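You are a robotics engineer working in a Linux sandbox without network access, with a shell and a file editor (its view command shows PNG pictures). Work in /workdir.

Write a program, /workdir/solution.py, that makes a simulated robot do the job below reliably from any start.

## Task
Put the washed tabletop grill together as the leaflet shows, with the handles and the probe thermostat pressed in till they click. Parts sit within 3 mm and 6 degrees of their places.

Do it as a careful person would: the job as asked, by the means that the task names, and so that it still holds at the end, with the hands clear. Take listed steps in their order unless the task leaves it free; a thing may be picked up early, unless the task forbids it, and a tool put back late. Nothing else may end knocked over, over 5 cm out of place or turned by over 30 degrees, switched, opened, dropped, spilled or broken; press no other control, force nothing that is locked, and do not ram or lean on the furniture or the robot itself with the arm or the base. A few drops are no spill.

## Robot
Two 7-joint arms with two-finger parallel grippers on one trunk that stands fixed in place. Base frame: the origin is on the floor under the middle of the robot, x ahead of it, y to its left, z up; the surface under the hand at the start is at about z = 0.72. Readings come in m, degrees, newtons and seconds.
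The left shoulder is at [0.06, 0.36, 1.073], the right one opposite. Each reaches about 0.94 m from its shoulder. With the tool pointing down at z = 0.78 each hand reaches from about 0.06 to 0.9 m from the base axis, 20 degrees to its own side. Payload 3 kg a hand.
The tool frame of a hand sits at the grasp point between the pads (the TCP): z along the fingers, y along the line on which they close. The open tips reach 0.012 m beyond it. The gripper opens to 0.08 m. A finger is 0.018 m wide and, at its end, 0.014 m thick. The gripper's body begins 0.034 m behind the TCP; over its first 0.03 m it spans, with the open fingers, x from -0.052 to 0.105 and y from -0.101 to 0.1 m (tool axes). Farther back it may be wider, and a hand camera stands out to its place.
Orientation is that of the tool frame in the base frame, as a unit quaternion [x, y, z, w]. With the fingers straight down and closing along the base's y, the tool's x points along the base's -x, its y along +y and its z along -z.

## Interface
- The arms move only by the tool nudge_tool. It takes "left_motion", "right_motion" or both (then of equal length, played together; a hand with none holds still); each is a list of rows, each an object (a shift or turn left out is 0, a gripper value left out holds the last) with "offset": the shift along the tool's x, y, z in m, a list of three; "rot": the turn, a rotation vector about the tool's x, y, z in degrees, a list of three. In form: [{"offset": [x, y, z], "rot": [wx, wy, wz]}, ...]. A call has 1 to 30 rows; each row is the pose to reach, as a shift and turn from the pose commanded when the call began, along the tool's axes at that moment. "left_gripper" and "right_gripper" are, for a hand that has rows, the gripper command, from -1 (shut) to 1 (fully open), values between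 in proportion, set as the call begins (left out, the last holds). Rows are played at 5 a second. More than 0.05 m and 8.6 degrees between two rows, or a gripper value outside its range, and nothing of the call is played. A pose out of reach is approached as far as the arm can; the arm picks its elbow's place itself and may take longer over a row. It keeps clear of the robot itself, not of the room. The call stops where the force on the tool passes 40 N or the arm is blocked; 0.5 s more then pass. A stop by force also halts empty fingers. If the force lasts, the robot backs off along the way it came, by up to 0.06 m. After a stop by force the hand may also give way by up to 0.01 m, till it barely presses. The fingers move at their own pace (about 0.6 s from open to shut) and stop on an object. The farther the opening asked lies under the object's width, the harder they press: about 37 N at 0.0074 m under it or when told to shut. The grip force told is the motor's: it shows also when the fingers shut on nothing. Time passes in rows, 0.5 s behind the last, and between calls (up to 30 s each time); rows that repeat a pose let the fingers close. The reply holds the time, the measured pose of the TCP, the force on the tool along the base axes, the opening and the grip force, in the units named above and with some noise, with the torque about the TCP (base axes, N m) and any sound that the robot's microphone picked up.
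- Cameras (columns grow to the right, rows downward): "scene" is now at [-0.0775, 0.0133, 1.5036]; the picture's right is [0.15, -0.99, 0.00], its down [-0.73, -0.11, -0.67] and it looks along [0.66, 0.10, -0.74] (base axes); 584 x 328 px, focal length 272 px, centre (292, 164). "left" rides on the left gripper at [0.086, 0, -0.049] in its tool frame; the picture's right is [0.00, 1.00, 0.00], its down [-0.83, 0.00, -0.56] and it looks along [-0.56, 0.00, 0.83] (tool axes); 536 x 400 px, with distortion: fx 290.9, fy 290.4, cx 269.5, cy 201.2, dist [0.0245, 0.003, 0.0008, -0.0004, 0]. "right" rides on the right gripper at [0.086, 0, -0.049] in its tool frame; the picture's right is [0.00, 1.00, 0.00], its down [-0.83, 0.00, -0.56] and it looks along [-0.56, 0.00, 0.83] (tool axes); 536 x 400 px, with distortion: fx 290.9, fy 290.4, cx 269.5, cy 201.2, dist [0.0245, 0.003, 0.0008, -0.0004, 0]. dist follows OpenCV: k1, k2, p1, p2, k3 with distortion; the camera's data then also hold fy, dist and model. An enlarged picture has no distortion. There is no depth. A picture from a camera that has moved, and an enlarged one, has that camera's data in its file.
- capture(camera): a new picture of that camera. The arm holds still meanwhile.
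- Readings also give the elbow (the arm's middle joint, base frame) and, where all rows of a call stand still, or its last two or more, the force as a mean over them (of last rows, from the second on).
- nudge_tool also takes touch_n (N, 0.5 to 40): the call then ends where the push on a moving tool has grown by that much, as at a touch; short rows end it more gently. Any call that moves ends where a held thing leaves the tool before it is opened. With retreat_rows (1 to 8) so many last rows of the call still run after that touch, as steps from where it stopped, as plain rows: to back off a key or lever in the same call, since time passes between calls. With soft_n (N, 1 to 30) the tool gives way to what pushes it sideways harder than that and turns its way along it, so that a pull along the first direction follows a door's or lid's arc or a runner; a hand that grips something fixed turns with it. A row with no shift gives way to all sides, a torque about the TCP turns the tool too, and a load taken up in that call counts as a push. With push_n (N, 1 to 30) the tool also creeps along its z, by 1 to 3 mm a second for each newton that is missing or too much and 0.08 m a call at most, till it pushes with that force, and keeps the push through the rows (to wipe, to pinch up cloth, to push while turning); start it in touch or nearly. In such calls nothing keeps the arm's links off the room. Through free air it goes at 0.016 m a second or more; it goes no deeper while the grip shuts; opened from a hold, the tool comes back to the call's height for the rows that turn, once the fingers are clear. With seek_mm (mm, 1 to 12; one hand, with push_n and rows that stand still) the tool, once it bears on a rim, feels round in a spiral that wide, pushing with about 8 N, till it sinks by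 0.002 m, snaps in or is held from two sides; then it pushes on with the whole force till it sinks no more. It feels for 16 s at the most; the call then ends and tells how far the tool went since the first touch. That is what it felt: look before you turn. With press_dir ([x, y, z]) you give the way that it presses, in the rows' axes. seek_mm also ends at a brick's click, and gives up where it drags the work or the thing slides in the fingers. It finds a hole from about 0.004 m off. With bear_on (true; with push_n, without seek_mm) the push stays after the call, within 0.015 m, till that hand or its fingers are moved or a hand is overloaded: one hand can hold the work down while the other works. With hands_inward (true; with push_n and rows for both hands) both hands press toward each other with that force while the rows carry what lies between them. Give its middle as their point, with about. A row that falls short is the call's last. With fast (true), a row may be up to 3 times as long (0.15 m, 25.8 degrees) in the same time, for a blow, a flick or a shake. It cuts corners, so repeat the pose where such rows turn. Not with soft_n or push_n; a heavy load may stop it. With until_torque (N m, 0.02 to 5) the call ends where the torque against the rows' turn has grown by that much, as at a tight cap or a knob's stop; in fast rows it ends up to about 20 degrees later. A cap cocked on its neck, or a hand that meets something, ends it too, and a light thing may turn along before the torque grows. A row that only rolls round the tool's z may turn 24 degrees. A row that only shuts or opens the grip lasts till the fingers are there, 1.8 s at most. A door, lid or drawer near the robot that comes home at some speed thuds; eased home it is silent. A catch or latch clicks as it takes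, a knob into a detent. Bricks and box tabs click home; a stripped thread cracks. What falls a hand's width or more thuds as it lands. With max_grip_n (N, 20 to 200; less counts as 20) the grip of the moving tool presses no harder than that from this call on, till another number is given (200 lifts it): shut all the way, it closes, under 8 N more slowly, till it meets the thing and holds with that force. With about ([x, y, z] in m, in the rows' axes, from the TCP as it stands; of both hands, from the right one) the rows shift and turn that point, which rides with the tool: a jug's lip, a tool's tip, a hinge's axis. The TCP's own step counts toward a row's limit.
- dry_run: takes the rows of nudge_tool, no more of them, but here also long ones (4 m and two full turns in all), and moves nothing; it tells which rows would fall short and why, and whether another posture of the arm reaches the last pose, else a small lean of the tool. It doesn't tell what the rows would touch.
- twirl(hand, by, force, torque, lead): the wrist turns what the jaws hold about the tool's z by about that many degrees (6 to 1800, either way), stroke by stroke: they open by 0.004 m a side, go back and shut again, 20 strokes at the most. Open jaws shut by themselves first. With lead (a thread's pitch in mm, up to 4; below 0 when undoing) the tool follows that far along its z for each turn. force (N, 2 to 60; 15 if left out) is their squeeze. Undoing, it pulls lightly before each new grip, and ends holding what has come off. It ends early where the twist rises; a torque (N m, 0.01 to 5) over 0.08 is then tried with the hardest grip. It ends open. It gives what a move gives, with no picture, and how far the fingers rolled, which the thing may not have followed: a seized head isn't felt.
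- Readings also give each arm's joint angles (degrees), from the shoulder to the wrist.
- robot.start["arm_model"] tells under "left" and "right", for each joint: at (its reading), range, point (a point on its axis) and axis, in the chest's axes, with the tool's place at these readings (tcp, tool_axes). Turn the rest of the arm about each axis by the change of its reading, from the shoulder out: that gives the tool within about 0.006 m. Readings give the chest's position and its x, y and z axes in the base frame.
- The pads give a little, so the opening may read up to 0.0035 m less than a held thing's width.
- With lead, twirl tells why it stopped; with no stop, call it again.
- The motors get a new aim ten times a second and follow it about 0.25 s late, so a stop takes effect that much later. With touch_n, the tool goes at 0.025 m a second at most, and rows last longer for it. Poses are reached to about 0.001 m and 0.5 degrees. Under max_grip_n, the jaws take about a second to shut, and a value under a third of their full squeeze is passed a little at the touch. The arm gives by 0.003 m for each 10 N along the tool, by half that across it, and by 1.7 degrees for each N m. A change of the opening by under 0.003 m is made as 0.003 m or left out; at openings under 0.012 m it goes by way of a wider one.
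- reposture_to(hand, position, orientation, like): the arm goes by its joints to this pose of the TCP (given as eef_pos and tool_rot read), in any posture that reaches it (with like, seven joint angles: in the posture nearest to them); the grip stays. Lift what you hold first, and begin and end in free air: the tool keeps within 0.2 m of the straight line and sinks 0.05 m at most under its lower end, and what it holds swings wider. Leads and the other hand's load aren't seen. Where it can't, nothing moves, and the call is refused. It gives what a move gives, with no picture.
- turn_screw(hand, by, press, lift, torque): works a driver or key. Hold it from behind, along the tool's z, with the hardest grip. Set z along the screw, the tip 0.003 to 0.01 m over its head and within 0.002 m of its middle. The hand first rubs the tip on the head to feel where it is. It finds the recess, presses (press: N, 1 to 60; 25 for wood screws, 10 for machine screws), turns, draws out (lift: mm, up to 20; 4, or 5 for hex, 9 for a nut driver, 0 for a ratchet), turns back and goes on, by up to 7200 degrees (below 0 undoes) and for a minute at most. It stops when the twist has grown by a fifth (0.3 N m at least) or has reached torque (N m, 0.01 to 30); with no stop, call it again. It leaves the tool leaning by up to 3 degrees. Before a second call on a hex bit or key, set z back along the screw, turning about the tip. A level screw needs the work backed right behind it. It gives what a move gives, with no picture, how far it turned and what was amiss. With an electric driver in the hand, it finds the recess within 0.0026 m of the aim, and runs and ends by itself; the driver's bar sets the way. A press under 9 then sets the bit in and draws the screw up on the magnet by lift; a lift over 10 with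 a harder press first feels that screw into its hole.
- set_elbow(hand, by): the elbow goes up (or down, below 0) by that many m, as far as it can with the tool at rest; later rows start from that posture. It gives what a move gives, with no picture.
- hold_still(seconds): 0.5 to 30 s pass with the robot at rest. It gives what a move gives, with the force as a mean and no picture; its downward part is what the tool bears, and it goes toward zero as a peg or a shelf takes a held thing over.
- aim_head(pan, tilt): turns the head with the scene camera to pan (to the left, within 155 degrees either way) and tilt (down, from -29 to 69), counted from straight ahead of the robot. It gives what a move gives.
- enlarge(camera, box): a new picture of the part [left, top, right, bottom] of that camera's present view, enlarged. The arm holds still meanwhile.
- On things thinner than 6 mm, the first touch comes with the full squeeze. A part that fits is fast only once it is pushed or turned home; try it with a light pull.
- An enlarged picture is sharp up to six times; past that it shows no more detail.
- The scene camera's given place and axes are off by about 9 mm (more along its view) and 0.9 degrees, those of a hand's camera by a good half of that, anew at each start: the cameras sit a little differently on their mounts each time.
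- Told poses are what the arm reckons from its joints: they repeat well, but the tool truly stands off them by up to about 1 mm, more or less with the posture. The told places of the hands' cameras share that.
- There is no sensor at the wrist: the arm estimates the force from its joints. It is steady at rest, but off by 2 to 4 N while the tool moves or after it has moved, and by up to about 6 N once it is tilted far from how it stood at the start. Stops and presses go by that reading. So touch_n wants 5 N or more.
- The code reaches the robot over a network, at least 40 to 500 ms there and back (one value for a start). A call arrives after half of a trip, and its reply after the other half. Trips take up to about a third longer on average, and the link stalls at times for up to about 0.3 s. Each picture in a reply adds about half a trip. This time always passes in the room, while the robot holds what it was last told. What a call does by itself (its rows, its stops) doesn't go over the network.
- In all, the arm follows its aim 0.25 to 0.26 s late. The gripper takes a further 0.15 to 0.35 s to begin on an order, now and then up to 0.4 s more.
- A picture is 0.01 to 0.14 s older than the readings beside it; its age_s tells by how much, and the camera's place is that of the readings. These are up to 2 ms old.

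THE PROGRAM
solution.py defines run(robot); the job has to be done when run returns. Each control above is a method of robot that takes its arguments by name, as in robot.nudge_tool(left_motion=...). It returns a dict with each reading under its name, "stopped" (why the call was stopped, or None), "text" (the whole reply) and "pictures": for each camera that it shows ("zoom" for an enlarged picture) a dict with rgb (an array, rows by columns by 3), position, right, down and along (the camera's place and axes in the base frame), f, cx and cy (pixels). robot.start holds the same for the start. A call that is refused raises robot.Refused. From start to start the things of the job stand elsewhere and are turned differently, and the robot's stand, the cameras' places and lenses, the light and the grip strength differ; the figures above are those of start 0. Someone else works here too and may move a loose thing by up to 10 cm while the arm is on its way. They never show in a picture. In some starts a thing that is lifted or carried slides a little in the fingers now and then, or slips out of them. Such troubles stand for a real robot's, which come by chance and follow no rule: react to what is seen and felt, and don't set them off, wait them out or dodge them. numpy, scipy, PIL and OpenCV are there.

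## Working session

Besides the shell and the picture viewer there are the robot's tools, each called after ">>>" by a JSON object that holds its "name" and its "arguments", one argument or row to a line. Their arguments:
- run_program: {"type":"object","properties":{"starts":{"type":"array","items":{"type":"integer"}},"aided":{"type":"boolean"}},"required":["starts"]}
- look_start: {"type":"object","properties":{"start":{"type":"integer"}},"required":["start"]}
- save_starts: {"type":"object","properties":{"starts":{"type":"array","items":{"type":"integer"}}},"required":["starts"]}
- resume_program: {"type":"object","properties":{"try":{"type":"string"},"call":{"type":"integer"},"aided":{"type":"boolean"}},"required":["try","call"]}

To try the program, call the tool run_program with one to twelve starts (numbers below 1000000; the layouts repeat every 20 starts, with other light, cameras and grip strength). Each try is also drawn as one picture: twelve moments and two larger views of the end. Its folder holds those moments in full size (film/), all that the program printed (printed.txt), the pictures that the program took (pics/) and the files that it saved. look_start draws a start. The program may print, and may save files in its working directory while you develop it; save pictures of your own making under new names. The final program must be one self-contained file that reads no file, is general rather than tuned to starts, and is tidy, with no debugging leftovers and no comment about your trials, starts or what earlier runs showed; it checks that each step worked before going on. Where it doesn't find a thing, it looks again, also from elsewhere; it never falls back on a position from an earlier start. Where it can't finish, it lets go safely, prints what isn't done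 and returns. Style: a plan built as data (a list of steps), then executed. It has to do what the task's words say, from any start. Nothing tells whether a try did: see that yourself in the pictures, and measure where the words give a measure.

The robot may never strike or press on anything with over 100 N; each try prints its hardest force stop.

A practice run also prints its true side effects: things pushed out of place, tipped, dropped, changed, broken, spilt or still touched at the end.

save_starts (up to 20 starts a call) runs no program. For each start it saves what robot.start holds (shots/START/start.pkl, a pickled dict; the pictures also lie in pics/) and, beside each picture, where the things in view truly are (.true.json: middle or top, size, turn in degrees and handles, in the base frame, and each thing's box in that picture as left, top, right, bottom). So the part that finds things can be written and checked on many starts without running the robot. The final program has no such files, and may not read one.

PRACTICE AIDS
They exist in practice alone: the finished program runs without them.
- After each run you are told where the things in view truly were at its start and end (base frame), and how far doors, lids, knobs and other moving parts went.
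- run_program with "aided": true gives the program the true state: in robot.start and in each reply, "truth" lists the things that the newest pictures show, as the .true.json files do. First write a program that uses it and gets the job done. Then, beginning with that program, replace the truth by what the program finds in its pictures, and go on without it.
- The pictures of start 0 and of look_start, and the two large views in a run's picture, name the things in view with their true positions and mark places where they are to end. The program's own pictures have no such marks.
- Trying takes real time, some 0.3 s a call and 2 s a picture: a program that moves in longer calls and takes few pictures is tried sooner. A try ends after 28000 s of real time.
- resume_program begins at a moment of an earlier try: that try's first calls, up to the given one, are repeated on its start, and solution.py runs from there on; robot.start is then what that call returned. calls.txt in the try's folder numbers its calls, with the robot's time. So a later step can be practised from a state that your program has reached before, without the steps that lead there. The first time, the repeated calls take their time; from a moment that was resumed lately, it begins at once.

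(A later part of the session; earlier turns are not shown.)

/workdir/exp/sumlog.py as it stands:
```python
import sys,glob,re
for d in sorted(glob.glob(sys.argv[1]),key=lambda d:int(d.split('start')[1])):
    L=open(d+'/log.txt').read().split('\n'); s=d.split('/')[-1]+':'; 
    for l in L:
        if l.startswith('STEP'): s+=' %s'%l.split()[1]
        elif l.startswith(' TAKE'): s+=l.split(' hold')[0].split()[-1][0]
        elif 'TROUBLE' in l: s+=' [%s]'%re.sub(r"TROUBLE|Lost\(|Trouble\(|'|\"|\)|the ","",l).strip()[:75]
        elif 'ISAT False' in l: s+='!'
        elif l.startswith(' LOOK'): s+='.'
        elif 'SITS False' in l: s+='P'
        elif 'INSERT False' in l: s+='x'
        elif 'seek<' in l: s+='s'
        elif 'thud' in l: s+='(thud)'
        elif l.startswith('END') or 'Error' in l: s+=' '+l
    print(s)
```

```bash
cd /workdir && grep -i "stopped\|TROUBLE" runs/033_start179/log.txt | cut -c1-240 | head -30; python3 exp/sumlog.py 'runs/033_*' | cut -c1-260 | head -60; diff -r src tmp/src_033 && echo same; wc -l src/*.py
```

```text
   #85 t196 l go<feel<insert n21  {'touch_n': 8} err [-0.1  0.4 -6.2  0.2 -0.1 -0.3] F [-0.1 -0.1 -1.8] gap 3.8 q [ 28  46  -2  96   3  38 -65] stopped in row 20 (left hand): TOUCH 
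   #200 t377 r go<feel<insert n21  {'touch_n': 8} err [ 0.1 -0.6 -5.9  0.  -0.2  0. ] F [-0.7  0.1 -0.8] gap 44.1 q [ 18  51  15  88 -17  44 -50] stopped in row 20 (right hand): TOUCH 
   #211 t395 l go<feel<take n15  {'touch_n': 5} err [-0.3  0.1 -7.3  0.1 -0.3  0.2] F [-0.3  0.6  0. ] gap 12.5 q [   8   26  -11  144   26   12 -110] stopped in row 11 (left hand): TOUCH 
   #228 t429 l go<feel<insert n8  {'touch_n': 5} err [-0.4 -0.5 -6.9  0.4 -0.1 -0.1] F [-0.9 -0.8 -3. ] gap 3.8 q  stopped in row 4 (left hand): TOUCH 
   #277 t510 l go<feel<insert n16  {'touch_n': 8} err [-0.4 -0.  -7.3 -0.2 -0.1  0.4] F [1.  0.8 0.6] gap 15.2 q [ 20  36  -7 110   7  34   8] stopped in row 14 (left hand): TOUCH 
   #306 t557 r go<feel<insert n17  {'touch_n': 8} err [ 0.2  0.3 -7.8  0.1 -0.  -0.2] F [-2.3  1.5 -0.4] gap 15.2 q [ 34  42 -11  99  11  40  18] stopped in row 15 (right hand): TOUCH 
   #307 t559 r go<feel<press_home n9  {'touch_n': 16} err [ 0.1 -0.1 -7.8  0.  -0.   0.3] F [-1.9  1.9  1.3] gap 15.2 q [ 34  42 -11  99  11  40  18] stopped in row 9 (right hand): TOUCH 
   #308 t562 r go<feel<press_home n11  {'touch_n': 25} err [ 0.4 -0.1 -8.6 -0.2  0.1  0.3] F [-4.8  1.   0.9] gap 15.2 q [ 34  42 -10  99  11  40  18] stopped in row 10 (right hand): TOUCH 
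   #339 t611 l go<feel<insert n19  {'touch_n': 8} err [-1.6 -1.  -6.5  0.1 -0.2 -0.1] F [-0.4  1.1 -1.1] gap 1.5 q [ 31  32 -15 118  11  16  10] stopped in row 18 (left hand): TOUCH 
   #369 t661 l go<feel<insert n19  {'touch_n': 8} err [-0.  -0.6 -7.  -0.3  0.2 -0. ] F [-1.1  0.7 -3.2] gap 1.5 q [41 52 -8 77  8 52 31] stopped in row 18 (left hand): TOUCH 
   #398 t701 l go<feel<insert n18  {'touch_n': 8} err [ 3.7 -0.5 -5.8 -0.1  0.1 -0.2] F [-1.6 -0.5  1.7] gap 1.5 q [22 51 -4 79 45 48 79] stopped in row 17 (left hand): TOUCH 
 TROUBLE Lost('the bun warmer is not where it was') call 414
   #473 t846 l go<feel<level_with_table n14  {'touch_n': 5} err [ 1.3 -0.3 -3.6 -0.  -0.1  0.1] F [-0.9  0.6 -0.8] gap 39.9 q [ 41  39  -2 120 -71  13 -71] stopped in row 12 (left hand): TOUCH 
   #475 t852 l go<feel<insert n28  {'touch_n': 8} err [-8.8  0.1 -2.9  0.   0.1  0. ] F [-3.4  1.3 -2.3] gap 39.9 q [ 35  40   2 116 -65  15 -81] stopped in row 25 (left hand): TOUCH 
   #476 t855 l go<feel<press_home n10  {'touch_n': 16} err [-6.5 -0.3 -3.2 -0.  -0.5  0.3] F [-3.1  1.1 -2.9] gap 39.9 q [ 34  40   3 116 -64  16 -84] stopped in row 9 (left hand): the force on the tool passed its limit at 40 N (the reading
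   #505 t905 r go<feel<level_with_table n16  {'touch_n': 5} err [ 1.7 -0.3 -5.1 -0.1  0.1  0.1] F [-0.3  0.9 -1.1] gap 21.3 q [ 32  40  14 117 -83  26 -61] stopped in row 14 (right hand): TOUCH 
   #508 t917 r go<feel<insert n29  {'touch_n': 8} err [-5.   0.2 -2.3 -0.1 -0.  -0.1] F [-2.4  0.2 -3. ] gap 21.3 q [ 26  45  15 107 -75  26 -77] stopped in row 28 (right hand): TOUCH 
033_start176: 0r 1l 2l 3l 4l 5r 6r 7l 8l 9r 10l 11l 12l.. 13r!!l 14r 15r [grease cup is not where it was call 475]r.... END t 921 real 1712 calls 537
033_start177: 0r 1l 2l 3l 4l 5l 6r 7l 8l 9r 10l 11l 12lx!!l.. 13l!!l 14r 15r.... END t 1012 real 1768 calls 567
033_start178: 0r 1l 2l 3l 4l 5r 6r 7l 8r 9r 10l 11r!!r 12l.. 13r 14l [probe thermostat is not where it was call 452]l 15l.... END t 1064 real 1820 calls 546
033_start179: 0r 1l 2l 3r 4r 5r 6r 7l 8rl 9r 10l 11l 12l.. 13r [bun warmer is not where it was call 414]r 14l 15r.... END t 954 real 1693 calls 530
033_start180: 0l 1l 2l 3l 4l 5l 6r 7l 8l 9r 10l!!l 11l 12l.. 13l 14r 15r.... END t 1077 real 1786 calls 518
033_start181: 0r 1l 2l 3l 4l 5r 6r 7l 8l 9r 10l!!l 11l 12l.. 13r 14r 15r.... END t 896 real 1659 calls 521
033_start182: 0l 1l 2l 3l 4l 5rrl 6rl 7l 8l 9r 10l 11l 12l.. 13l!!l 14r 15r.... END t 1207 real 1955 calls 596
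033_start183: 0r 1l 2l 3r 4r 5r 6r 7l 8l 9r 10l 11l 12l.. 13r 14lx 15r....P 13l.... END t 920 real 1721 calls 542
033_start184: 0r 1l 2l 3l 4r 5llr 6r 7l 8l 9r 10l 11l 12l.. 13r 14l 15r.... END t 968 real 1712 calls 546
033_start185: 0r 1l 2l 3l 4l 5r 6rs 7l 8r 9r 10r 11r 12r.. 13r 14l 15l.... END t 975 real 1756 calls 493
033_start186: 0r 1l [heat reflector is not where it was call 72]l 2l 3r 4l 5rrr 6r 7l 8l 9r 10l 11l 12l.. 13r 14r 15r.... END t 1163 real 1942 calls 561
033_start192: 0r 1l 2l 3r 4l 5 [(choose insulator cannot be brought to its place by either hand call 159]rrl 6r 7l 8l 9r 10l 11l!!r 12l!!l.. 13r 14l 15l!.... END t 1288 real 2065 calls 625
same
   112 src/a_head.py
   150 src/b_shape.py
   225 src/c_parts.py
   291 src/d_vision.py
   289 src/e_arm.py
   116 src/f_kinds.py
   228 src/g_bench.py
   118 src/h_planning.py
   637 src/i_job.py
    40 src/j_plan.py
  2206 total
```

```bash
cd /workdir && grep -n "#47[3-9] \|#48[0-3] " runs/033_start179/log.txt | cut -c1-700; echo; for d in runs/033_*; do grep -h "press_home" $d/log.txt | cut -c1-230 | tail -3; echo; done | head -70; grep -n "def press_home" -A32 src/i_job.py
```

```text
604:   #473 t846 l go<feel<level_with_table n14  {'touch_n': 5} err [ 1.3 -0.3 -3.6 -0.  -0.1  0.1] F [-0.9  0.6 -0.8] gap 39.9 q [ 41  39  -2 120 -71  13 -71] stopped in row 12 (left hand): TOUCH 
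605:   #474 t847 l go<move<settle n3   err [-0.  -0.1 -0.6 -0.1 -0.2  0. ] F [-1.1  1.5 -2.4] gap 39.9 q   
606:   #475 t852 l go<feel<insert n28  {'touch_n': 8} err [-8.8  0.1 -2.9  0.   0.1  0. ] F [-3.4  1.3 -2.3] gap 39.9 q [ 35  40   2 116 -65  15 -81] stopped in row 25 (left hand): TOUCH 
607:   #476 SOUND ['heard: snap']
608:   #476 t855 l go<feel<press_home n10  {'touch_n': 16} err [-6.5 -0.3 -3.2 -0.  -0.5  0.3] F [-3.1  1.1 -2.9] gap 39.9 q [ 34  40   3 116 -64  16 -84] stopped in row 9 (left hand): the force on the tool passed its limit at 40 N (the readings are from  
610:   #477 t856 l set_gap<let_go<put n4 g48.9  err [0. 0. 0. 0. 0. 0.] F [-1.6  1.2 -3. ] gap 48.6 q   
611:   #478 t858 l go<move<let_go n6   err [-0.1 -0.3  0.5  0.   0.   0. ] F [-0.8  1.6 -2.4] gap 48.6 q   
618:   #481 t864 l go<move<travel n20 g80.0  err [ 1.1 -1.4  0.4  0.  -0.1 -0.1] F [-0.1  0.8 -0.8] gap 79.8 q [ 13 -23 -12 158 -17  44 -19]  
619:   #482 t866 l go<move<travel n6 g80.0  err [-0.3 -0.5 -0.4 -0.1  0.   0.1] F [ 0.   0.6 -2. ] gap 79.8 q   
620:   #483 t869 r go<move<travel n13 g34  err [ 0.3  0.2 -0.3  0.  -0.1 -0.1] F [-2.7  0.3 -0.2] gap 34.2 q [ -6  29   3 123  36  41  44]  

   #282 t511 r go<feel<press_home n11  {'touch_n': 25} err [-0.4 -0.1 -8.8 -0.3 -0.1  0. ] F [-3.4 -2.8 15.2] gap 15.4 q [33 49 -1 86  2 44 31]  
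   #283 t512 r go<move<press_home n3   err [ 0. -0.  2.  0.  0.  0.] F [ 2.1  2.  -4.4] gap 15.4 q   
   #465 t787 r go<feel<press_home n12  {'touch_n': 16} err [-7.9  1.1 -2.1 -0.1 -0.2 -0.1] F [ 1.2 -3.4  3.5] gap 40.0 q [  28   45   15  107  -41   26 -105] stopped in row 9 (right hand): TOUCH 

   #284 t549 r go<move<press_home n3   err [-0.3  0.2  0.3  0.   0.   0. ] F [-0.4  0.  -0.6] gap 15.5 q   
   #285 t552 r go<feel<press_home n12  {'touch_n': 25} err [-0.3 -0.1 -8.3  0.1  0.4  0.2] F [-2.1 -0.6 -0.4] gap 15.5 q [  31   36   12  110  -12   35 -130] stopped in row 12 (right hand): TOUCH 
   #511 t917 r go<feel<press_home n10  {'touch_n': 16} err [-7.2  0.5 -2.  -0.2 -0.3 -0.2] F [-1.3 -1.1  1. ] gap 40.0 q [ 55  38   1 120 -30  19 -96] stopped in row 9 (right hand): TOUCH 

   #282 t572 r go<feel<press_home n11  {'touch_n': 25} err [-0.2 -0.1 -8.4 -0.1 -0.1 -0.1] F [-3.8 -8.7 23.4] gap 15.4 q [ 33  30  -4 121   3  29  26]  
   #283 t574 r go<move<press_home n3   err [ 0.1  0.   2.  -0.2  0.   0. ] F [ 4.9 -4.   1.5] gap 15.4 q   
   #493 t973 l go<feel<press_home n10  {'touch_n': 16} err [-7.2  0.6 -2.3 -0.8 -0.3  0.4] F [2.4 0.1 0.9] gap 40.6 q [ 45  33   0 128 -45  17 -91] stopped in row 8 (left hand): TOUCH 

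   #307 t559 r go<feel<press_home n9  {'touch_n': 16} err [ 0.1 -0.1 -7.8  0.  -0.   0.3] F [-1.9  1.9  1.3] gap 15.2 q [ 34  42 -11  99  11  40  18] stopped in row 9 (right hand): TOUCH 
   #308 t562 r go<feel<press_home n11  {'touch_n': 25} err [ 0.4 -0.1 -8.6 -0.2  0.1  0.3] F [-4.8  1.   0.9] gap 15.2 q [ 34  42 -10  99  11  40  18] stopped in row 10 (right hand): TOUCH 
   #476 t855 l go<feel<press_home n10  {'touch_n': 16} err [-6.5 -0.3 -3.2 -0.  -0.5  0.3] F [-3.1  1.1 -2.9] gap 39.9 q [ 34  40   3 116 -64  16 -84] stopped in row 9 (left hand): the force on the tool passed its limit at 40 N (t

   #278 t616 r go<feel<press_home n11  {'touch_n': 25} err [ 0.1 -0.2 -8.4 -0.2  0.1  0.1] F [-7.3 -5.7 13.1] gap 15.5 q [44 52 -4 80  4 48 38]  
   #279 t617 r go<move<press_home n3   err [ 0.   0.   2.   0.1 -0.  -0. ] F [-1.4  1.  -7.4] gap 15.5 q   
   #459 t960 r go<feel<press_home n10  {'touch_n': 16} err [-6.7  0.4 -2.7 -0.1 -0.2  0.2] F [-2.4  0.6 -1.3] gap 39.8 q [ 41  49  13  99 -55  30 -84] stopped in row 9 (right hand): TOUCH 

   #281 t520 r go<move<press_home n3   err [-0.  0.  2.  0.  0.  0.] F [ 0.8  2.1 -3.2] gap 15.1 q   
   #463 t802 r go<feel<press_home n9  {'touch_n': 16} err [-7.4 -0.2 -1.6 -0.2 -0.2  0.2] F [-2.7  0.2  1.8] gap 39.8 q [  39   40    6  116  -37   19 -102] stopped in row 8 (right hand): TOUCH 
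   #464 t804 r go<feel<press_home n10  {'touch_n': 25} err [-7.8  0.4 -2.5  0.1 -0.6  0.3] F [-2.4 -2.8  1.9] gap 39.8 q [  38   40    7  116  -37   19 -103] stopped in row 8 (right hand): TOUCH 

   #539 t1103 r go<feel<press_home n9  {'touch_n': 16} err [-6.2 -0.2 -3.   0.2 -0.2 -0. ] F [-2.1 -2.4 -0.2] gap 39.8 q [ 43  52   7  92 -46  30 -94] stopped in row 8 (right hand): TOUCH 
   #540 t1106 r go<feel<press_home n10  {'touch_n': 25} err [-6.7  0.3 -3.3  0.1 -0.2 -0.1] F [-19.7 -10.6   5.8] gap 39.8 q [ 43  52   8  92 -45  30 -94]  
   #541 t1108 r go<move<press_home n3   err [ 1.9  0.   0.7  0.1 -0.1  0. ] F [ 3.2  0.4 -0.8] gap 39.8 q   

   #289 t524 r go<feel<press_home n11  {'touch_n': 25} err [ 1.4  0.9 -8.2  0.   0.1  0. ] F [ 0.5 -4.8 16.3] gap 15.4 q [  11   41   20  105  -21   38 -137]  
   #290 t525 r go<move<press_home n3   err [0. 0. 2. 0. 0. 0.] F [ 5.1 -0.1 -2.4] gap 15.4 q   
   #451 t774 l go<feel<press_home n9  {'touch_n': 16} err [-5.8 -0.4 -1.8 -0.3  0.  -0.3] F [3.3 1.8 1.6] gap 39.8 q [  36   34    0  130  -39    9 -107] stopped in row 8 (left hand): TOUCH 

   #336 t618 r go<feel<press_home n11  {'touch_n': 25} err [-0.4 -0.3 -8.1 -0.  -0.5 -0.1] F [-4.5 -4.3 17. ] gap 15.5 q [ 42  34  -9 115   8  32  27]  
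   #337 t620 r go<move<press_home n3   err [0.2 0.  2.  0.  0.  0. ] F [ 3.8  1.4 -4.6] gap 15.5 q   
   #488 t862 l go<feel<press_home n8  {'touch_n': 16} err [-5.   1.4 -2.5  0.1  0.1 -0.1] F [-1.8 -1.3  1.1] gap 39.7 q  stopped in row 8 (left hand): TOUCH 

   #267 t572 r go<move<press_home n3   err [ 0.   0.   2.  -0.1 -0.   0. ] F [ 2.7  2.  -2.7] gap 15.2 q   
   #290 t612 r go<feel<press_home n9  {'touch_n': 16} err [-0.4 -0.2 -7.  -0.2 -0.3  0.1] F [ 1.3 -0.6  2. ] gap 15.2 q [ 31  25   0 131   0  24  31] stopped in row 9 (right hand): TOUCH 
   #438 t875 l go<feel<press_home n9  {'touch_n': 16} err [-5.2  2.  -0.8 -0.2 -0.3 -0.3] F [-3.  -2.  -1.7] gap 39.8 q [ 46  31   1 132 -79  15 -57] stopped in row 9 (left hand): TOUCH 

   #356 t779 r go<feel<press_home n11  {'touch_n': 25} err [ 0.2  0.1 -8.3 -0.4  0.1  0.1] F [-7.4 -6.6 17.5] gap 15.4 q [ 52  42 -13 101  14  38  31]  
   #357 t781 r go<move<press_home n3   err [ 0.  -0.   2.   0.1  0.  -0. ] F [ 1.2  0.1 -2.8] gap 15.4 q   
   #506 t1054 r go<feel<press_home n11  {'touch_n': 16} err [-8.5 -0.6 -2.6 -0.2 -0.2 -0.6] F [ 0.8 -0.2 -0.7] gap 39.8 q [ 45  41   7 113 -34  23 -98] stopped in row 9 (right hand): TOUCH 

   #344 t762 r go<move<press_home n3   err [-0.4  0.1  0.8  0.1  0.1 -0. ] F [4.1 1.4 1.2] gap 15.1 q   
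   #345 t765 r go<feel<press_home n11  {'touch_n': 25} err [ 0.8 -0.5 -8.3 -0.1  0.4 -0.2] F [-0.1  0.3  3.2] gap 15.1 q [  11   41   20  104  -20   39 -138] stopped in row 11 (right hand): TOUCH 
   #566 t1176 l go<feel<press_home n10  {'touch_n': 16} err [-7.1 -0.5 -2.4  0.2 -0.5  0.3] F [-0.2  3.3  4.3] gap 39.8 q [  32   34    3  129  -43   12 -103] stopped in row 8 (left hand): TOUCH 

427:    def press_home(self, arm, inward, goal):
428-        """Presses the held part in, ever harder, till it clicks; without a click, a light pull tells if it is fast."""
429-        for force, depth in ((16, 6), (25, 8), (30, 11), (35, 16)):
430-            if not arm.clicked and not arm.feel(shift(*inward * depth * MM) @ goal, force):
431-                arm.move(shift(*inward * -2 * MM) @ arm.pose, speed=0.05)
432-        return arm.clicked or bool(arm.feel(shift(*inward * -8 * MM) @ arm.pose, 6))
433-
434-    def put(self, part, move):
435-        arm, place = move.arm, move.place
436-        mend = arm.usual_mend(self.bench.housing @ move.target @ inv(arm.grip))
437-        self.bench.haunts.append((part.kind, self.bench.housing @ place.pose, place))
438-        part.place = None
439-        if place.clear[2] == 0:
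440-            self.travel(arm, mm(z=95) @ self.bench.housing @ move.target @ inv(arm.grip))
441-            _, mend = self.close_view(arm, part, place, mend)
442-        for count, aside in enumerate(place.tries):
443-            hover = mm(z=place.drop + 22) @ self.way_out(place) @ self.bench.housing @ move.target @ inv(arm.grip)
444-            if place.wall:
445-                self.show_face(part, move, mend, hover)
446-            if place.wall or not count:
447-                self.travel(arm, hover)
448-            goal = self.line_up(part, move, mend, aside or ())
449-            part.place = place
450-            if self.insert(arm, place, goal, seek=aside is None):
451-                self.let_go(arm)
452-                self.placings.append(place)
453-                part.pose = self.bench.housing @ place.pose @ move.place_twin
454-                return self.verify(arm, part, mend)
455-            arm.feel(self.way_out(place) @ goal, 14, stride=4)
456-            part.place = None
457-        raise Trouble("the %s does not go into its place" % part.kind.name)
458-
459-    def let_go(self, arm):
```

```bash
cd /workdir && cat src/i_job.py
```

```text
# --------------------------------------------------------------------------------------------------- getting about

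class Pilot:
    """Moves the two arms about over the table."""

    def __init__(self, robot):
        self.robot = robot
        self.arms = Arm(robot, "right"), Arm(robot, "left")
        self.bench = None

    def travel(self, arm, pose, gap=None):
        """Takes a hand up, across at a height at which it clears everything, and down to a pose."""
        if pose is not arm.home:
            self.park(but=arm)
        speed = arm.load.kind.speed if arm.load else 1.0
        for height in min(arm.pose[2, 3], pose[2, 3]) + np.arange(0, 0.3, 0.015):
            path = arm.route(pose, height)
            if self.is_clear(arm, path, gap):
                break
        for leg in (path[:1], path[1:], [pose]):
            distance, angle = apart(arm.pose, leg[-1])
            if distance > 3 * MM or angle > 1:
                arm.move(*leg, speed=speed, gap=gap if len(leg) > 1 else None)
            if len(leg) > 1:
                arm.raise_elbow()
        if gap is not None and abs(arm.opening - gap) > 3:
            arm.set_gap(gap)

    def is_clear(self, arm, path, gap):
        if self.bench is None:
            return True
        others = self.bench.bodies(arm.load) + [(SURROUNDINGS, self.bench.table), (TOP, self.bench.table @ mm(z=35))]
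        for a, b in zip(path, path[1:]):
            step = as_step(inv(a) @ b)
            for share in np.linspace(0, 1, int(np.linalg.norm(step) / 0.03) + 2):
                if room_between(arm.bodies(a @ as_pose(step * share), gap), others, 12 * MM) < 12 * MM:
                    return False
        return True

    def park(self, but=None):
        for arm in self.arms:
            if arm is not but and apart(arm.pose, arm.home)[0] > 0.03:
                self.travel(arm, arm.home, OPEN)


# -------------------------------------------------------------------------------------------------------- looking

RIGHT_HAND_KINDS = [CUP, THERMOSTAT, ELEMENT, WARMER, HANDLE, CHUTE, INSULATOR]
AREAS = [((0.0, 0.38), 0.36, [PLATE, REFLECTOR]),           # middle, viewing distance, and the kinds likely there
         ((0.16, 0.0), 0.24, [BACK_GUARD, SIDE_GUARD]),
         ((0.0, -0.24), 0.32, RIGHT_HAND_KINDS),
         ((0.0, -0.46), 0.34, RIGHT_HAND_KINDS)]
ANGLES = [(0, 22), (75, 22), (-75, 22), (40, 35), (-40, 35), (0, 42)]       # bearings and slants to look from
CALIBRATION_ANGLES = [(0, 15), (50, 30), (-60, 34), (-120, 34), (-180, 25), (0, 45), (25, 42), (-25, 42)]


def sight_housing(view, near, radius, grid, sweep, others=()):
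    """The best fit of the housing within a radius of a pose and a sweep of turns."""
    poses = search(view, HOUSING, turn(z=heading(near)), near[:3, 3], radius, grid, sweep, keep=4)
    fits = [fit(HOUSING, pose, [view], spread(2 * grid, 2 * grid, 4, 0.6, 0.6, 1), others) for pose in poses]
    return max(fits, default=Fit(near))


class Scout(Pilot):
    """Finds the housing and the parts."""

    def __init__(self, robot):
        super().__init__(robot)
        self.head = Camera(robot, "scene", np.eye(4))

    def look(self, arm, target, bearing, slant, distance, points=None):
        """A hand camera's picture of a target, or None where that viewpoint is awkward."""
        pose = arm.viewpoint(target, bearing, slant, distance)
        if arm.strain(pose) > 5 or self.bench.room(arm.bodies(pose, OPEN)) < 0.02:
            return None
        self.travel(arm, pose, OPEN)
        return arm.picture(points)

    def inspect(self, centre, distance, points=None, first=0):
        """Two views of a spot from different sides, by whichever arm can take them."""
        views = []
        for arm in sorted(self.arms, key=lambda arm: np.linalg.norm(arm.points[0] - centre)):
            for bearing, slant in ANGLES[first:] + ANGLES[:first]:
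                if len(views) < 2:
                    views += filter(None, [self.look(arm, centre, -bearing * arm.side, slant, distance, points)])
        return views

    def overview(self, points=None):
        view = self.head.picture(np.eye(4), points)
        view.blockers = [body for arm in self.arms for body in (arm.limbs(), *arm.bodies(arm.pose)[:2])]
        return view

    def find_housing(self):
        """The red housing's rough pose, from the head camera."""
        for pan, tilt in ((None, None), (0, 48), (25, 45), (-25, 45)):
            if pan is not None:
                self.head.place = View(self.robot.aim_head(pan=pan, tilt=tilt)["pictures"]["scene"]).told
            view = self.overview()
            red, green, blue = np.moveaxis(view.smooth, 2, 0)
            mask = ((red > 1.8 * green) & (red > 1.8 * blue) & (red > 40)).astype(np.uint8)
            _, _, stats, centres = cv2.connectedComponentsWithStats(cv2.dilate(mask, np.ones((3, 3))))
            for blob in np.argsort(-stats[1:, cv2.CC_STAT_AREA])[:3] + 1:
                centre = view.ground(centres[blob], TABLE_HEIGHT + 0.04)[0]
                close = self.overview(around(centre, 0.2))
                found = sight_housing(close, shift(*centre[:2], TABLE_HEIGHT), 0.07, 2.5, 90)
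                if found.score > 0.5:
                    return shift(*found.pose[:2, 3], TABLE_HEIGHT) @ turn(z=heading(found.pose))
        raise Trouble("the housing is not to be seen")

    def calibrate_hand(self, arm, housing, doubt):
        """Finds how a hand's camera truly sits; returns the housing's pose as it shows then, or None on failure."""
        centre = apply(housing, (0, 0, 0.05))
        ahead = np.degrees(np.arctan2(*(centre - arm.points[0])[1::-1]))
        for aside in (0, 20, -20):
            views, sightings, arm.camera.mount[:] = [], [], np.eye(4)
            for bearing, slant in CALIBRATION_ANGLES:
                bearing = ahead + aside + bearing * arm.side
                view = len(views) < 4 and self.look(arm, centre, bearing, slant, 0.3, around(centre, 0.17))
                for level in (0, 12, -12) if view else ():
                    found = sight_housing(view, mm(z=level) @ housing, 0.05, 1.5, 8)
                    if found.score > 0.82:
                        views.append(view)
                        sightings.append(found.pose)
                        break
            if len(views) > 1:
                pad_view = arm.picture()
                pad_view.blockers = []
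                pose, factor, strays = calibrate(pad_view, HOUSING, housing, doubt, views, sightings)
                if strays < 4 * MM:
                    arm.camera.focal_scale = factor
                    return pose
        return None

    def get_bearings(self):
        """Finds the housing, and by it how the three cameras truly sit."""
        self.park()
        sightings = [self.find_housing()]
        for _ in range(3):
            housing, doubt = sightings[-1], spread(20, 20, 3, 0.1, 0.1, 5)
            self.bench = Bench(housing)
            for arm in sorted(self.arms, key=lambda arm: np.linalg.norm(arm.points[0] - sightings[-1][:3, 3])):
                if housing is not None:
                    housing, doubt = self.calibrate_hand(arm, housing, doubt), spread(1, 1, 1, 0.1, 0.1, 0.15)
            self.park()
            sightings.append(self.find_housing())
            if housing is not None and apart(*sightings[-2:])[0] < 12 * MM:
                break
        else:
            raise Trouble("the cameras cannot be calibrated")
        self.bench = Bench(housing)
        if apart(sightings[0], sightings[-1])[0] > 12 * MM:
            self.bench.table = sightings[0] @ inv(sightings[-1]) @ housing
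        view = self.overview(around(apply(housing, HOUSING.middle), 0.17))
        sightings = [sight_housing(view, mm(z=level) @ housing, 0.06, 1.5, 8) for level in range(-45, 46, 15)]
        found = fit(HOUSING, max(sightings).pose, [view], spread(6, 6, 6, 1, 1, 1))
        self.head.mount[:] = inv(view.told) @ housing @ inv(found.pose) @ view.pose

    def anchor(self, views):
        """Shifts views so that the housing, if enough of it shows in them, stands where it is known to be."""
        bench = self.bench
        found = fit(HOUSING, bench.housing, views, spread(1.5, 1.5, 1, 0.1, 0.1, 0.3), bench.bodies()[1:])
        if found.score > 0.65 and found.count > 150:
            for view in views:
                view.told = bench.housing @ inv(found.pose) @ view.told

    def examine(self, kind, pose, placed=None, doubt=None):
        """A closer look from two sides at a place where a part seems to be, or where one has just been placed."""
        shape = kind.shape
        middle = apply(pose, shape.middle)
        views = self.inspect(middle, max(0.19, shape.size), np.vstack([apply(pose, shape.frame), around(middle, 0.05)]))
        if not views:
            return Fit(pose)
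        if placed:
            self.anchor(views)
        doubt = spread(2.5, 2.5, 3, 3, 3, 3, upright_at(shape, pose)) if doubt is None else doubt
        return best_fit(shape, pose, views, doubt, 2.5, self.bench.bodies(placed))

    def recognise(self, kind, views, levels=(4,), doubtful=0):
        """Adds the missing parts of a kind that show in the views; so many doubtful places get a closer look."""
        bench, tried = self.bench, []
        fits = bench.candidates(kind, views, levels) if bench.missing(kind) else []
        for found in sorted(fits, reverse=True):
            middle = apply(found.pose, kind.shape.middle)
            if not bench.missing(kind) or found.score < 0.45:
                break
            if any(np.linalg.norm(middle - other) < 8 * MM for other in tried):
                continue
            if not bench.plausible(kind, found.pose, views):
                continue
            if found.score < 0.74:
                if len(tried) >= doubtful:
                    break
                tried.append(middle)
                found = bench.discount(kind, self.examine(kind, found.pose))
            if found.score > 0.68:
                bench.add(kind, found.pose)

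    def survey(self, kinds):
        """Looks over the areas where parts of these kinds are likely to be."""
        seen = []
        for (x, y), distance, likely in AREAS:
            wanted = [kind for kind in likely if kind in kinds and self.bench.missing(kind)]
            if wanted:
                views = self.inspect(apply(self.bench.table, (x, y, 0.01)), distance)
                seen += [(kind, views) for kind in wanted]
                for kind in wanted:
                    self.recognise(kind, views)
        for kind, views in seen:
            self.recognise(kind, views, doubtful=2)

    def retrace(self, part):
        """Looks from four sides round the spot where a part was lost, and takes the best that fits for it."""
        def likeliest(fits):
            return max((each for each in fits if bench.plausible(kind, each.pose, views)), default=Fit(part.pose))

        bench, kind, levels = self.bench, part.kind, self.bench.levels_at(part.middle)
        spot = np.r_[part.middle[:2], bench.table[2, 3] + max(np.mean(levels), 20) * MM]
        views = self.inspect(spot, 0.3, first=part.sought)
        views += self.inspect(spot, max(0.22, 0.9 * kind.shape.size), first=3 + part.sought)
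        for other in bench.neighbours(part, 0.09) if views else []:
            found = bench.refit(other, views)
            if found.score > 0.7 and found.views > 1:
                other.pose = found.pose
        fits = [bench.refit(Part(kind, pose), views) for other, pose, _ in bench.haunts if other is kind and views]
        found = likeliest(each for each in fits if each.views > 1)
        if found.score <= 0.8:
            resting = [] if kind.sway else bench.candidates(kind, views[:2], levels)
            fits = [bench.polish(kind, each.pose, views) for each in resting if each.score > 0.5]
            found = max(found, likeliest(bench.fallen(part, views, levels, kind.falls) + fits))
        if 0.42 < found.score < 0.68:
            found = max(found, bench.discount(kind, self.examine(kind, found.pose)))
        if found.score < 0.68 and not kind.sway:
            propped = [tilt @ rest for tilt in PROPPED for rest in kind.rests]
            found = max(found, likeliest(bench.fallen(part, views, levels, propped)))
        if found.score > 0.68 - 0.04 * min(part.sought, 2):
            bench.add(kind, found.pose)
        part.sought += 1

    def find(self, kind):
        """Sees to it that a loose part of the kind is known: looks where one was lost, and then ever more widely."""
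        bench = self.bench
        lost = [part for part in bench.lost if part.kind is kind]
        for part in lost:
            if bench.missing(kind):
                self.retrace(part)
        if not bench.loose(kind) and not (kind.sway and lost):
            self.survey([kind])
            last = lost[0].middle if lost else bench.housing[:3, 3]
            spots = [apply(bench.table, (x, y, 0.02)) for x in (-0.11, 0.11) for y in np.arange(-0.5, 0.55, 0.2)]
            for spot in sorted(spots, key=lambda spot: np.linalg.norm(spot - last)):
                if not bench.loose(kind):
                    self.recognise(kind, self.inspect(spot, 0.27, first=1), bench.levels_at(spot), doubtful=2)
        if not bench.loose(kind):
            raise Trouble("no %s is to be found" % kind.name)

    def follow_housing(self, newest=None):
        """A view from the head; by it, the housing and what is seated in it are followed if they have moved."""
        bench = self.bench
        view = self.overview(apply(bench.housing, around((-0.02, 0, 0.06), 0.19)))
        others = bench.bodies()[1:]
        found = fit(HOUSING, bench.housing, [view], spread(1.5, 1.5, 0.1, 0.02, 0.02, 0.5), others)
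        if found.score < 0.55 and found.count > 150:
            moved = sight_housing(view, bench.housing, 0.12, 2.0, 60, others)
            found = moved if moved.score > 0.65 else found
        if found.score >= 0.55 and found.count > 150:
            for part in bench.parts:
                if part.seated or part is newest:
                    part.pose = found.pose @ inv(bench.housing) @ part.pose
            bench.housing = found.pose
        return view

    def close_view(self, arm, part, place, mend):
        """A hand camera's picture of a part at a place.

        mend is the small shift that makes the hand's told pose agree with the housing. It is improved by what shows
        of the housing, applied to the view, and returned with it.
        """
        bench, shape = self.bench, part.kind.shape
        points = np.vstack([apply(pose, shape.frame) for pose in (part.pose, bench.housing @ place.pose)])
        view = arm.picture(np.vstack([points, around(points.mean(0), 0.06)]))
        doubt = spread(0.8, 0.8, 0.6, 0.1, 0.1, 0.1, inv(bench.housing) @ arm.pose)
        found = fit(HOUSING, inv(mend) @ bench.housing, [view], doubt, bench.bodies()[1:])
        change, total = (apart(pose, found.pose)[0] / MM for pose in (inv(mend) @ bench.housing, bench.housing))
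< truncated lines 284-339 >
...seated = part, hold, inv(hold.pose), False
        self.origin = arm.pose @ arm.grip, self.way_out(part.place) if part.place else mm(z=30)
        arm.swing(arm.pose, 0, 1)
        if arm.feel(self.origin[1] @ arm.pose, 14, stride=4):
            bench.misses.append((part.kind, part.middle, arm, hold))
            arm.load = None
            raise Lost(part, "is stuck")

    def way_out(self, place):
        return shift(*self.bench.housing[:3, :3] @ place.clear * MM)

    def measure_grip(self, part, move, mend, grip, pitch=1.2):
        """Measures how a part lies in the fingers, where it is expected as grip says, to within a pitch in degrees."""
        arm, overview = move.arm, self.follow_housing()
        view, mend[:] = self.close_view(arm, part, move.place, mend)
        doubt = spread(1.2, 0.7, 1.5, 0.7, pitch, 0.5, inv(grip))
        found = best_fit(part.kind.shape, view.tool @ grip, [view, overview], doubt, (4, 2, 4, 3, 7, 3),
                         self.bench.bodies(part), view.tool @ arm.grip)
        if found.score > 0.5:
            arm.grip = inv(view.tool) @ found.pose
        elif move.place.exact:
            raise Trouble("the %s cannot be made out in the fingers" % part.kind.name)

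    def show_face(self, part, move, mend, hover):
        """Measures a guard that the cameras would see edge on, while its face is turned towards the head."""
        arm, here = move.arm, shift(*hover[:3, 3])
        towards = unit(self.head.place[:3, 3] - hover[:3, 3])
        poses = [mm(z=8) @ here @ turn(z=angle) @ inv(here) @ hover for angle in (0, 20, -20, 40, -40, 60, -60)]
        poses = [pose for pose in poses if abs((pose @ arm.grip)[:3, 1] @ towards) > 0.3 and arm.strain(pose) < 15]
        if poses:
            self.travel(arm, poses[0])
            self.measure_grip(part, move, mend, arm.grip)

    def line_up(self, part, move, mend, aside):
        """Brings the held part exactly before its place; returns the tool's pose at which it will be in there."""
        bench, arm, place = self.bench, move.arm, move.place
        target = shift(*place.pose[:3, :3] @ mm(*aside)[:3, 3]) @ move.target
        grip, pitch = (arm.grip, 0.3) if place.wall else (inv(move.hold.pose), 1.2)
        for _ in range(4):
            self.measure_grip(part, move, mend, grip, pitch)
            goal = mm(z=place.drop) @ inv(mend) @ bench.housing @ target @ inv(arm.grip)
            before = self.way_out(place) @ goal
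            distance, angle = apart(arm.pose, before)
            if arm.solve(goal) is None:
                raise Trouble("the %s has turned too far in the fingers" % part.kind.name)
            if distance > 40 * MM:
                self.travel(arm, mm(z=22) @ before)
            elif distance > 10 * MM:
                arm.move(mm(z=(arm.pose[2, 3] - before[2, 3]) / MM) @ before, speed=0.3)
            arm.settle(before)
            if distance < 4 * MM and angle < 2.5:
                break
        if place.clear[2] == 0:
            goal = self.level_with_table(arm, place, goal)
        return goal

    def level_with_table(self, arm, place, goal):
        """Sets the height at which a part goes in from the front by touching the table with it."""
        height = place.pose[2, 3] + place.drop * MM
        if arm.feel(shift(z=-height - 4 * MM) @ arm.pose, 5, expected=7):
            goal = shift(z=np.clip(arm.pose[2, 3] + height - goal[2, 3], -4 * MM, 4 * MM)) @ goal
        arm.settle(self.way_out(place) @ goal)
        return goal

    def insert(self, arm, place, goal, seek):
        """Feels the held part into its place; returns whether it has got so far that the hand may let go."""
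        inward = -unit(self.way_out(place)[:3, 3])

        def short():
            return (goal[:3, 3] - arm.pose[:3, 3]) @ inward / MM

        arm.clicked = False
        if arm.hold.hang:
            arm.feel(goal, 8, stride=2)
            goal = arm.swing(goal, 1, 0)
            arm.feel(mm(z=-5) @ goal, 5)
            return True
        arm.feel(shift(*inward * (0 if place.drop and place.clear[2] else 6 * MM)) @ goal, 8, stride=2)
        if place.clear[2] == 0 and not place.clicks and short() > 1:
            arm.feel(shift(*inward * 5 * MM) @ goal, 11)
        if seek and short() > place.guided:
            arm.seek(inward, 8)
        if short() > place.guided:
            return False
        if place.wall:
            arm.go(self.bench.housing @ place.leaning @ inv(self.bench.housing) @ arm.pose, speed=0.04)
        return not place.clicks or self.press_home(arm, inward, goal)

    def press_home(self, arm, inward, goal):
        """Presses the held part in, ever harder, till it clicks; without a click, a light pull tells if it is fast."""
        for force, depth in ((16, 6), (25, 8), (30, 11), (35, 16)):
            if not arm.clicked and not arm.feel(shift(*inward * depth * MM) @ goal, force):
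                arm.move(shift(*inward * -2 * MM) @ arm.pose, speed=0.05)
        return arm.clicked or bool(arm.feel(shift(*inward * -8 * MM) @ arm.pose, 6))

    def put(self, part, move):
        arm, place = move.arm, move.place
        mend = arm.usual_mend(self.bench.housing @ move.target @ inv(arm.grip))
        self.bench.haunts.append((part.kind, self.bench.housing @ place.pose, place))
        part.place = None
        if place.clear[2] == 0:
            self.travel(arm, mm(z=95) @ self.bench.housing @ move.target @ inv(arm.grip))
            _, mend = self.close_view(arm, part, place, mend)
        for count, aside in enumerate(place.tries):
            hover = mm(z=place.drop + 22) @ self.way_out(place) @ self.bench.housing @ move.target @ inv(arm.grip)
            if place.wall:
                self.show_face(part, move, mend, hover)
            if place.wall or not count:
                self.travel(arm, hover)
            goal = self.line_up(part, move, mend, aside or ())
            part.place = place
            if self.insert(arm, place, goal, seek=aside is None):
                self.let_go(arm)
                self.placings.append(place)
                part.pose = self.bench.housing @ place.pose @ move.place_twin
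                return self.verify(arm, part, mend)
            arm.feel(self.way_out(place) @ goal, 14, stride=4)
            part.place = None
        raise Trouble("the %s does not go into its place" % part.kind.name)

    def let_go(self, arm):
        arm.load = None
        if arm.squeezes and arm.opening > 0.6:
            arm.set_gap(arm.opening + 9)
        arm.move(arm.pose @ BACK_OFF, speed=0.4)

    def measure_seat(self, arm, part, mend):
        """Measures how a part sits in its place, under the hand."""
        overview = self.follow_housing(part)
        view, mend[:] = self.close_view(arm, part, part.place, mend)
        doubt = spread(*part.place.play)
        return best_fit(part.kind.shape, part.pose, [view, overview], doubt, 3, self.bench.bodies(part))

    def verify(self, arm, part, mend):
        """Returns whether a part that has just been put down sits in its place."""
        found = self.measure_seat(arm, part, mend)
        if found.score < (0.72 if part.place.wall else 0.55) or not self.is_at(part, found.pose):
            self.park()
            self.follow_housing(part)
            first, found = found, self.examine(part.kind, part.pose, part, spread(*part.place.play))
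            if found.score < first.score - 0.15:
                found = first
            if found.score < 0.7:
                found = max(found, self.examine(part.kind, first.pose, part))
        if part.place.clicks and arm.clicked and (found.score < 0.55 or apart(found.pose, part.pose)[0] < 7 * MM):
            return True
        if found.score < 0.55:
            raise Lost(part, "has not stayed in its place")
        sits = self.is_at(part, found.pose)
        if not (sits and part.place.wall):
            part.pose = found.pose
        return sits

    def is_at(self, part, pose):
        """Whether a measured pose agrees with the one that a part has in its place."""
        shape = part.kind.shape
        outward = unit(self.way_out(part.place)[:3, 3])
        proud = (apply(pose, shape.frame) - apply(part.pose, shape.frame)) @ outward
        aside = np.linalg.norm(apply(pose, shape.middle) - part.middle)
        within = min(part.place.within + 0.5 * (self.placings.count(part.place) - 1), 4)
        return proud.max() < 4.5 * MM and aside < within * MM and apart(pose, part.pose)[1] < 6

    def put_back(self, arm):
        """Takes the held part back to where it came from, or failing that sets it down where the hand is."""
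        part, (pose, way_out) = arm.load, self.origin
        tool = pose @ arm.hold.tip() @ inv(arm.grip)
        try:
            self.travel(arm, mm(z=10) @ way_out @ tool)
            if not arm.feel(way_out @ tool, 6, stride=3) and not arm.feel(tool, 7, stride=2, expected=4):
                arm.feel(mm(z=-5) @ arm.swing(tool, 1, 0), 6)
        except Trouble:
            if arm.load:
                arm.feel(mm(z=-200) @ arm.pose, 6, stride=3)
        finally:
            self.bench.lose(part)

    def recover(self, arm):
        """Frees a hand after a trouble, and sees whether the housing has kept its place."""
        if arm.load:
            self.put_back(arm)
        self.let_go(arm)
        self.park()
        self.follow_housing()

    def choose(self, kind, seat):
        """The next move by which a part of the kind gets to a seat, and the part that is moved in it."""
        bench, loose = self.bench, self.bench.loose(kind)
        for parts, with_stops in itertools.product((list(filter(bench.is_urgent, loose)), loose), (False, True)):
            plans = [(*plan_moves(bench, self.arms, part, seat, stops_for(bench, part) if with_stops else []), part)
                     for part in parts]
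            cost, moves, part = min(plans, key=lambda plan: plan[0], default=(np.inf, [], None))
            if cost < (np.inf if with_stops else 20):
                return part, moves[0]
        for other in bench.neighbours(loose[0], 0.2)[:3] if bench.misses_at(loose[0]) else []:
            move = plan_room(bench, self.arms, loose[0], seat, other)
            if move:
                return other, move
        bench.misses.append((kind, loose[0].middle, None, None))
        raise Lost(loose[0], "cannot be brought to its place by either hand")

    def attempt(self, kind, seat):
        """One pick and place on the way to a seat; returns whether a part sits there after it."""
        self.find(kind)
        for part in self.bench.loose(kind):
            if self.bench.has_fallen_into(part, seat):
                part.seated = True
                return True
        arm = None
        try:
            part, move = self.choose(kind, seat)
            arm = move.arm
            self.take(part, move)
            part.seated = self.put(part, move) and move.place is seat
            return part.seated
        except Trouble as trouble:
            if isinstance(trouble, Lost):
                self.bench.lose(trouble.part)
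            if arm:
                self.recover(arm)
            raise

    def put_in(self, kind, seat):
        """Brings a part of the kind to its seat, whatever comes between, or raises the last trouble."""
        last, told = Trouble("the %s does not sit in its place" % kind.name), []
        for _ in range(14):
            try:
                if self.attempt(kind, seat):
                    return
            except Trouble as trouble:
                last, told = trouble, told + [str(trouble)]
                if told.count(told[-1]) > (6 if isinstance(trouble, Lost) else 2):
                    break
        raise last

    def pinch_upright(self, arm, part, grasp, pose, mend):
        """Pinches a guard that leans as the pose says, and stands it up again.

        The warmer ties the two sloped guards together, so that one tips as far as the other is raised. Under it, every
        other pinch therefore goes only half the way.
        """
        housing, tool = self.bench.housing, inv(mend) @ pose @ grasp
        upright = inv(mend) @ housing @ part.place.leaning @ inv(housing) @ part.pose @ grasp
        tied = part.kind is SIDE_GUARD and any(other.kind is WARMER and other.seated for other in self.bench.parts)
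        arm.settle(tool @ mm(z=-32))
        if not arm.feel(tool, 6, stride=2, expected=2):
            arm.set_gap(0)
            arm.go(tool @ as_pose(as_step(inv(tool) @ upright) * (next(self.shares) if tied else 1)), speed=0.04)
        self.let_go(arm)

    def set_right(self, arm, part, grasp, opening):
        """Returns whether a seated part still sits well. If not, a guard is stood up; another part counts as loose."""
        place, middle, mend = part.place, part.kind.shape.middle, arm.usual_mend(part.pose @ grasp)
        self.travel(arm, part.pose @ grasp @ BACK_OFF, opening)
        found = self.measure_seat(arm, part, mend)
        aside = np.linalg.norm(apply(found.pose, middle) - apply(self.bench.housing @ place.pose, middle))
        if found.score < 0.6 or (lean(found.pose) < 4.6 if place.wall else aside < 2.1 * MM):
            return True
        if place.wall:
            self.pinch_upright(arm, part, grasp, found.pose, mend)
        else:
            part.pose, part.seated = found.pose, False
        return False

    def sits_well(self, seat):
        """Looks at the part in a seat and sets it right if need be; returns whether there was no need."""
        part = next(part for part in self.bench.parts if part.place is seat and part.seated)
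        ways = ways_to_hold(self.bench, self.arms, part, part.pose, seat.clear, [0])
        if not ways:
            return True
        arm, hold = min(ways, key=lambda way: way[1].cost + ways[way][0])
        try:
            if self.set_right(arm, part, ways[arm, hold][1] @ hold.pose, hold.opening):
                return True
        except Trouble:
            self.recover(arm)
        if not part.seated:
            self.put_in(part.kind, seat)
        return False

    def look_after(self, *seats):
        """Goes round parts that stand loosely in their seats and are easily shaken, till all in a row sit well."""
        in_a_row = 0
        for seat in seats * 4:
            in_a_row = in_a_row + 1 if self.sits_well(seat) else 0
            if in_a_row == len(seats):
                return
        print("A splash guard or the bun warmer may sit a little off its place.")

    def withdraw(self):
        """Sets down what a hand still holds, and takes both hands away."""
        for arm in self.arms:
            try:
                if arm.load:
                    self.recover(arm)
                self.park(but=self.arms[arm is self.arms[0]])
            except (Trouble, self.robot.Refused) as trouble:
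                print("The %s hand is not clear, since %s." % (arm.name, trouble))
```

```bash
cd /workdir && cat src/[a-y]_*.py > solution.py && python3 -m py_compile solution.py && python3 -m pyflakes solution.py 2>&1 | head; wc solution.py; grep -n "open(\|np.load\|pickle\|imread\|imwrite\|truth\|print(" solution.py; cat src/a_head.py | head -40; cat src/j_plan.py; cp solution.py tmp/final_a.py
```

```text
python3.13: No module named pyflakes
  2206  14059 111314 solution.py
2154:        print("A splash guard or the bun warmer may sit a little off its place.")
2164:                print("The %s hand is not clear, since %s." % (arm.name, trouble))
2205:        print("Stopped, since %s. Not done: %s." % (trouble, ", ".join(undone) or "the last look at the loose parts"))
"""Assembles the tabletop grill shown on the leaflet.

Every part is known by its shape. The hand cameras find it on the table, measure it in the fingers and measure the
place where it belongs; the steps of the leaflet are the list PLAN at the end of this file.
Lengths are in metres and angles in degrees, except that shapes and their places are given in millimetres.
"""
import copy
import functools
import itertools
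import re
from dataclasses import dataclass, field

import cv2
import numpy as np
from scipy.linalg import block_diag, eigh
from scipy.ndimage import gaussian_filter1d
from scipy.spatial.transform import Rotation

MM = 0.001
X, Y, Z = np.eye(3)
OPEN = 80.0             # the widest opening of a hand, mm
TABLE_HEIGHT = 0.72


class Trouble(Exception):
    """A step did not go as planned."""


class Lost(Trouble):
    """A part is not where it should be."""

    def __init__(self, part, how):
        super().__init__("the %s %s" % (part.kind.name, how))
        self.part = part


# ---------------------------------------------------------------------------------------------------------- poses

def turn(x=0.0, y=0.0, z=0.0):
    """The pose of a pure turn, given as a rotation vector in degrees."""
# ----------------------------------------------------------------------------------------------------------- plan

SIDE_SLOTS = [slot(mm(5, 129 * side, 44), -side) for side in (1, -1)]
BACK_SLOT = slot(mm(89, 0, 44) @ turn(z=90), -1)
ON_GUARDS = Place(mm(43, 0, 96), (0, 0, 26), drop=2, guided=10, within=2.2)

PLAN = [
    (Job.put_in, CHUTE, Place(mm(-89, 0, 38), (0, 0, 22), drop=10, guided=8)),
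    (Job.put_in, REFLECTOR, Place(mm(0, 0, 38.2), (0, 0, 32))),
    *[(Job.put_in, INSULATOR, Place(mm(x, y, 39.7), (0, 0, 19), drop=9.3)) for x in (55, -55) for y in (95, -95)],
    (Job.put_in, ELEMENT, Place(mm(0, -74, 39.7), (0, 0, 30), within=2.2)),
    (Job.put_in, PLATE, Place(mm(0, 0, 55.8), (0, 0, 22), within=2.4)),
    *[(Job.put_in, HANDLE, Place(mm(0, y, 38), (0, 0, 22), guided=11, clicks=True)) for y in (153, -153)],
    *[(Job.put_in, SIDE_GUARD, seat) for seat in SIDE_SLOTS],
    (Job.put_in, BACK_GUARD, BACK_SLOT),
    (Job.look_after, *SIDE_SLOTS),
    (Job.put_in, WARMER, ON_GUARDS),
    (Job.put_in, THERMOSTAT, socket(mm(-104, -88, 10), 45, guided=25, clicks=True)),
    (Job.put_in, CUP, socket(mm(-72.3, 0, 10), 87, drop=2, guided=5, within=2.4)),
    (Job.look_after, *SIDE_SLOTS, BACK_SLOT, ON_GUARDS),
]


def kinds_in(steps):
    return [kind for action, kind, *_ in steps if action is Job.put_in]


def run(robot):
    job, left_to_do = Job(robot), list(PLAN)
    try:
        job.get_bearings()
        job.survey(kinds_in(PLAN))
        while left_to_do:
            action, *things = left_to_do[0]
            action(job, *things)
            left_to_do.pop(0)
    except Exception as trouble:
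        undone = [kind.name for kind in kinds_in(left_to_do)]
        print("Stopped, since %s. Not done: %s." % (trouble, ", ".join(undone) or "the last look at the loose parts"))
    job.withdraw()
```

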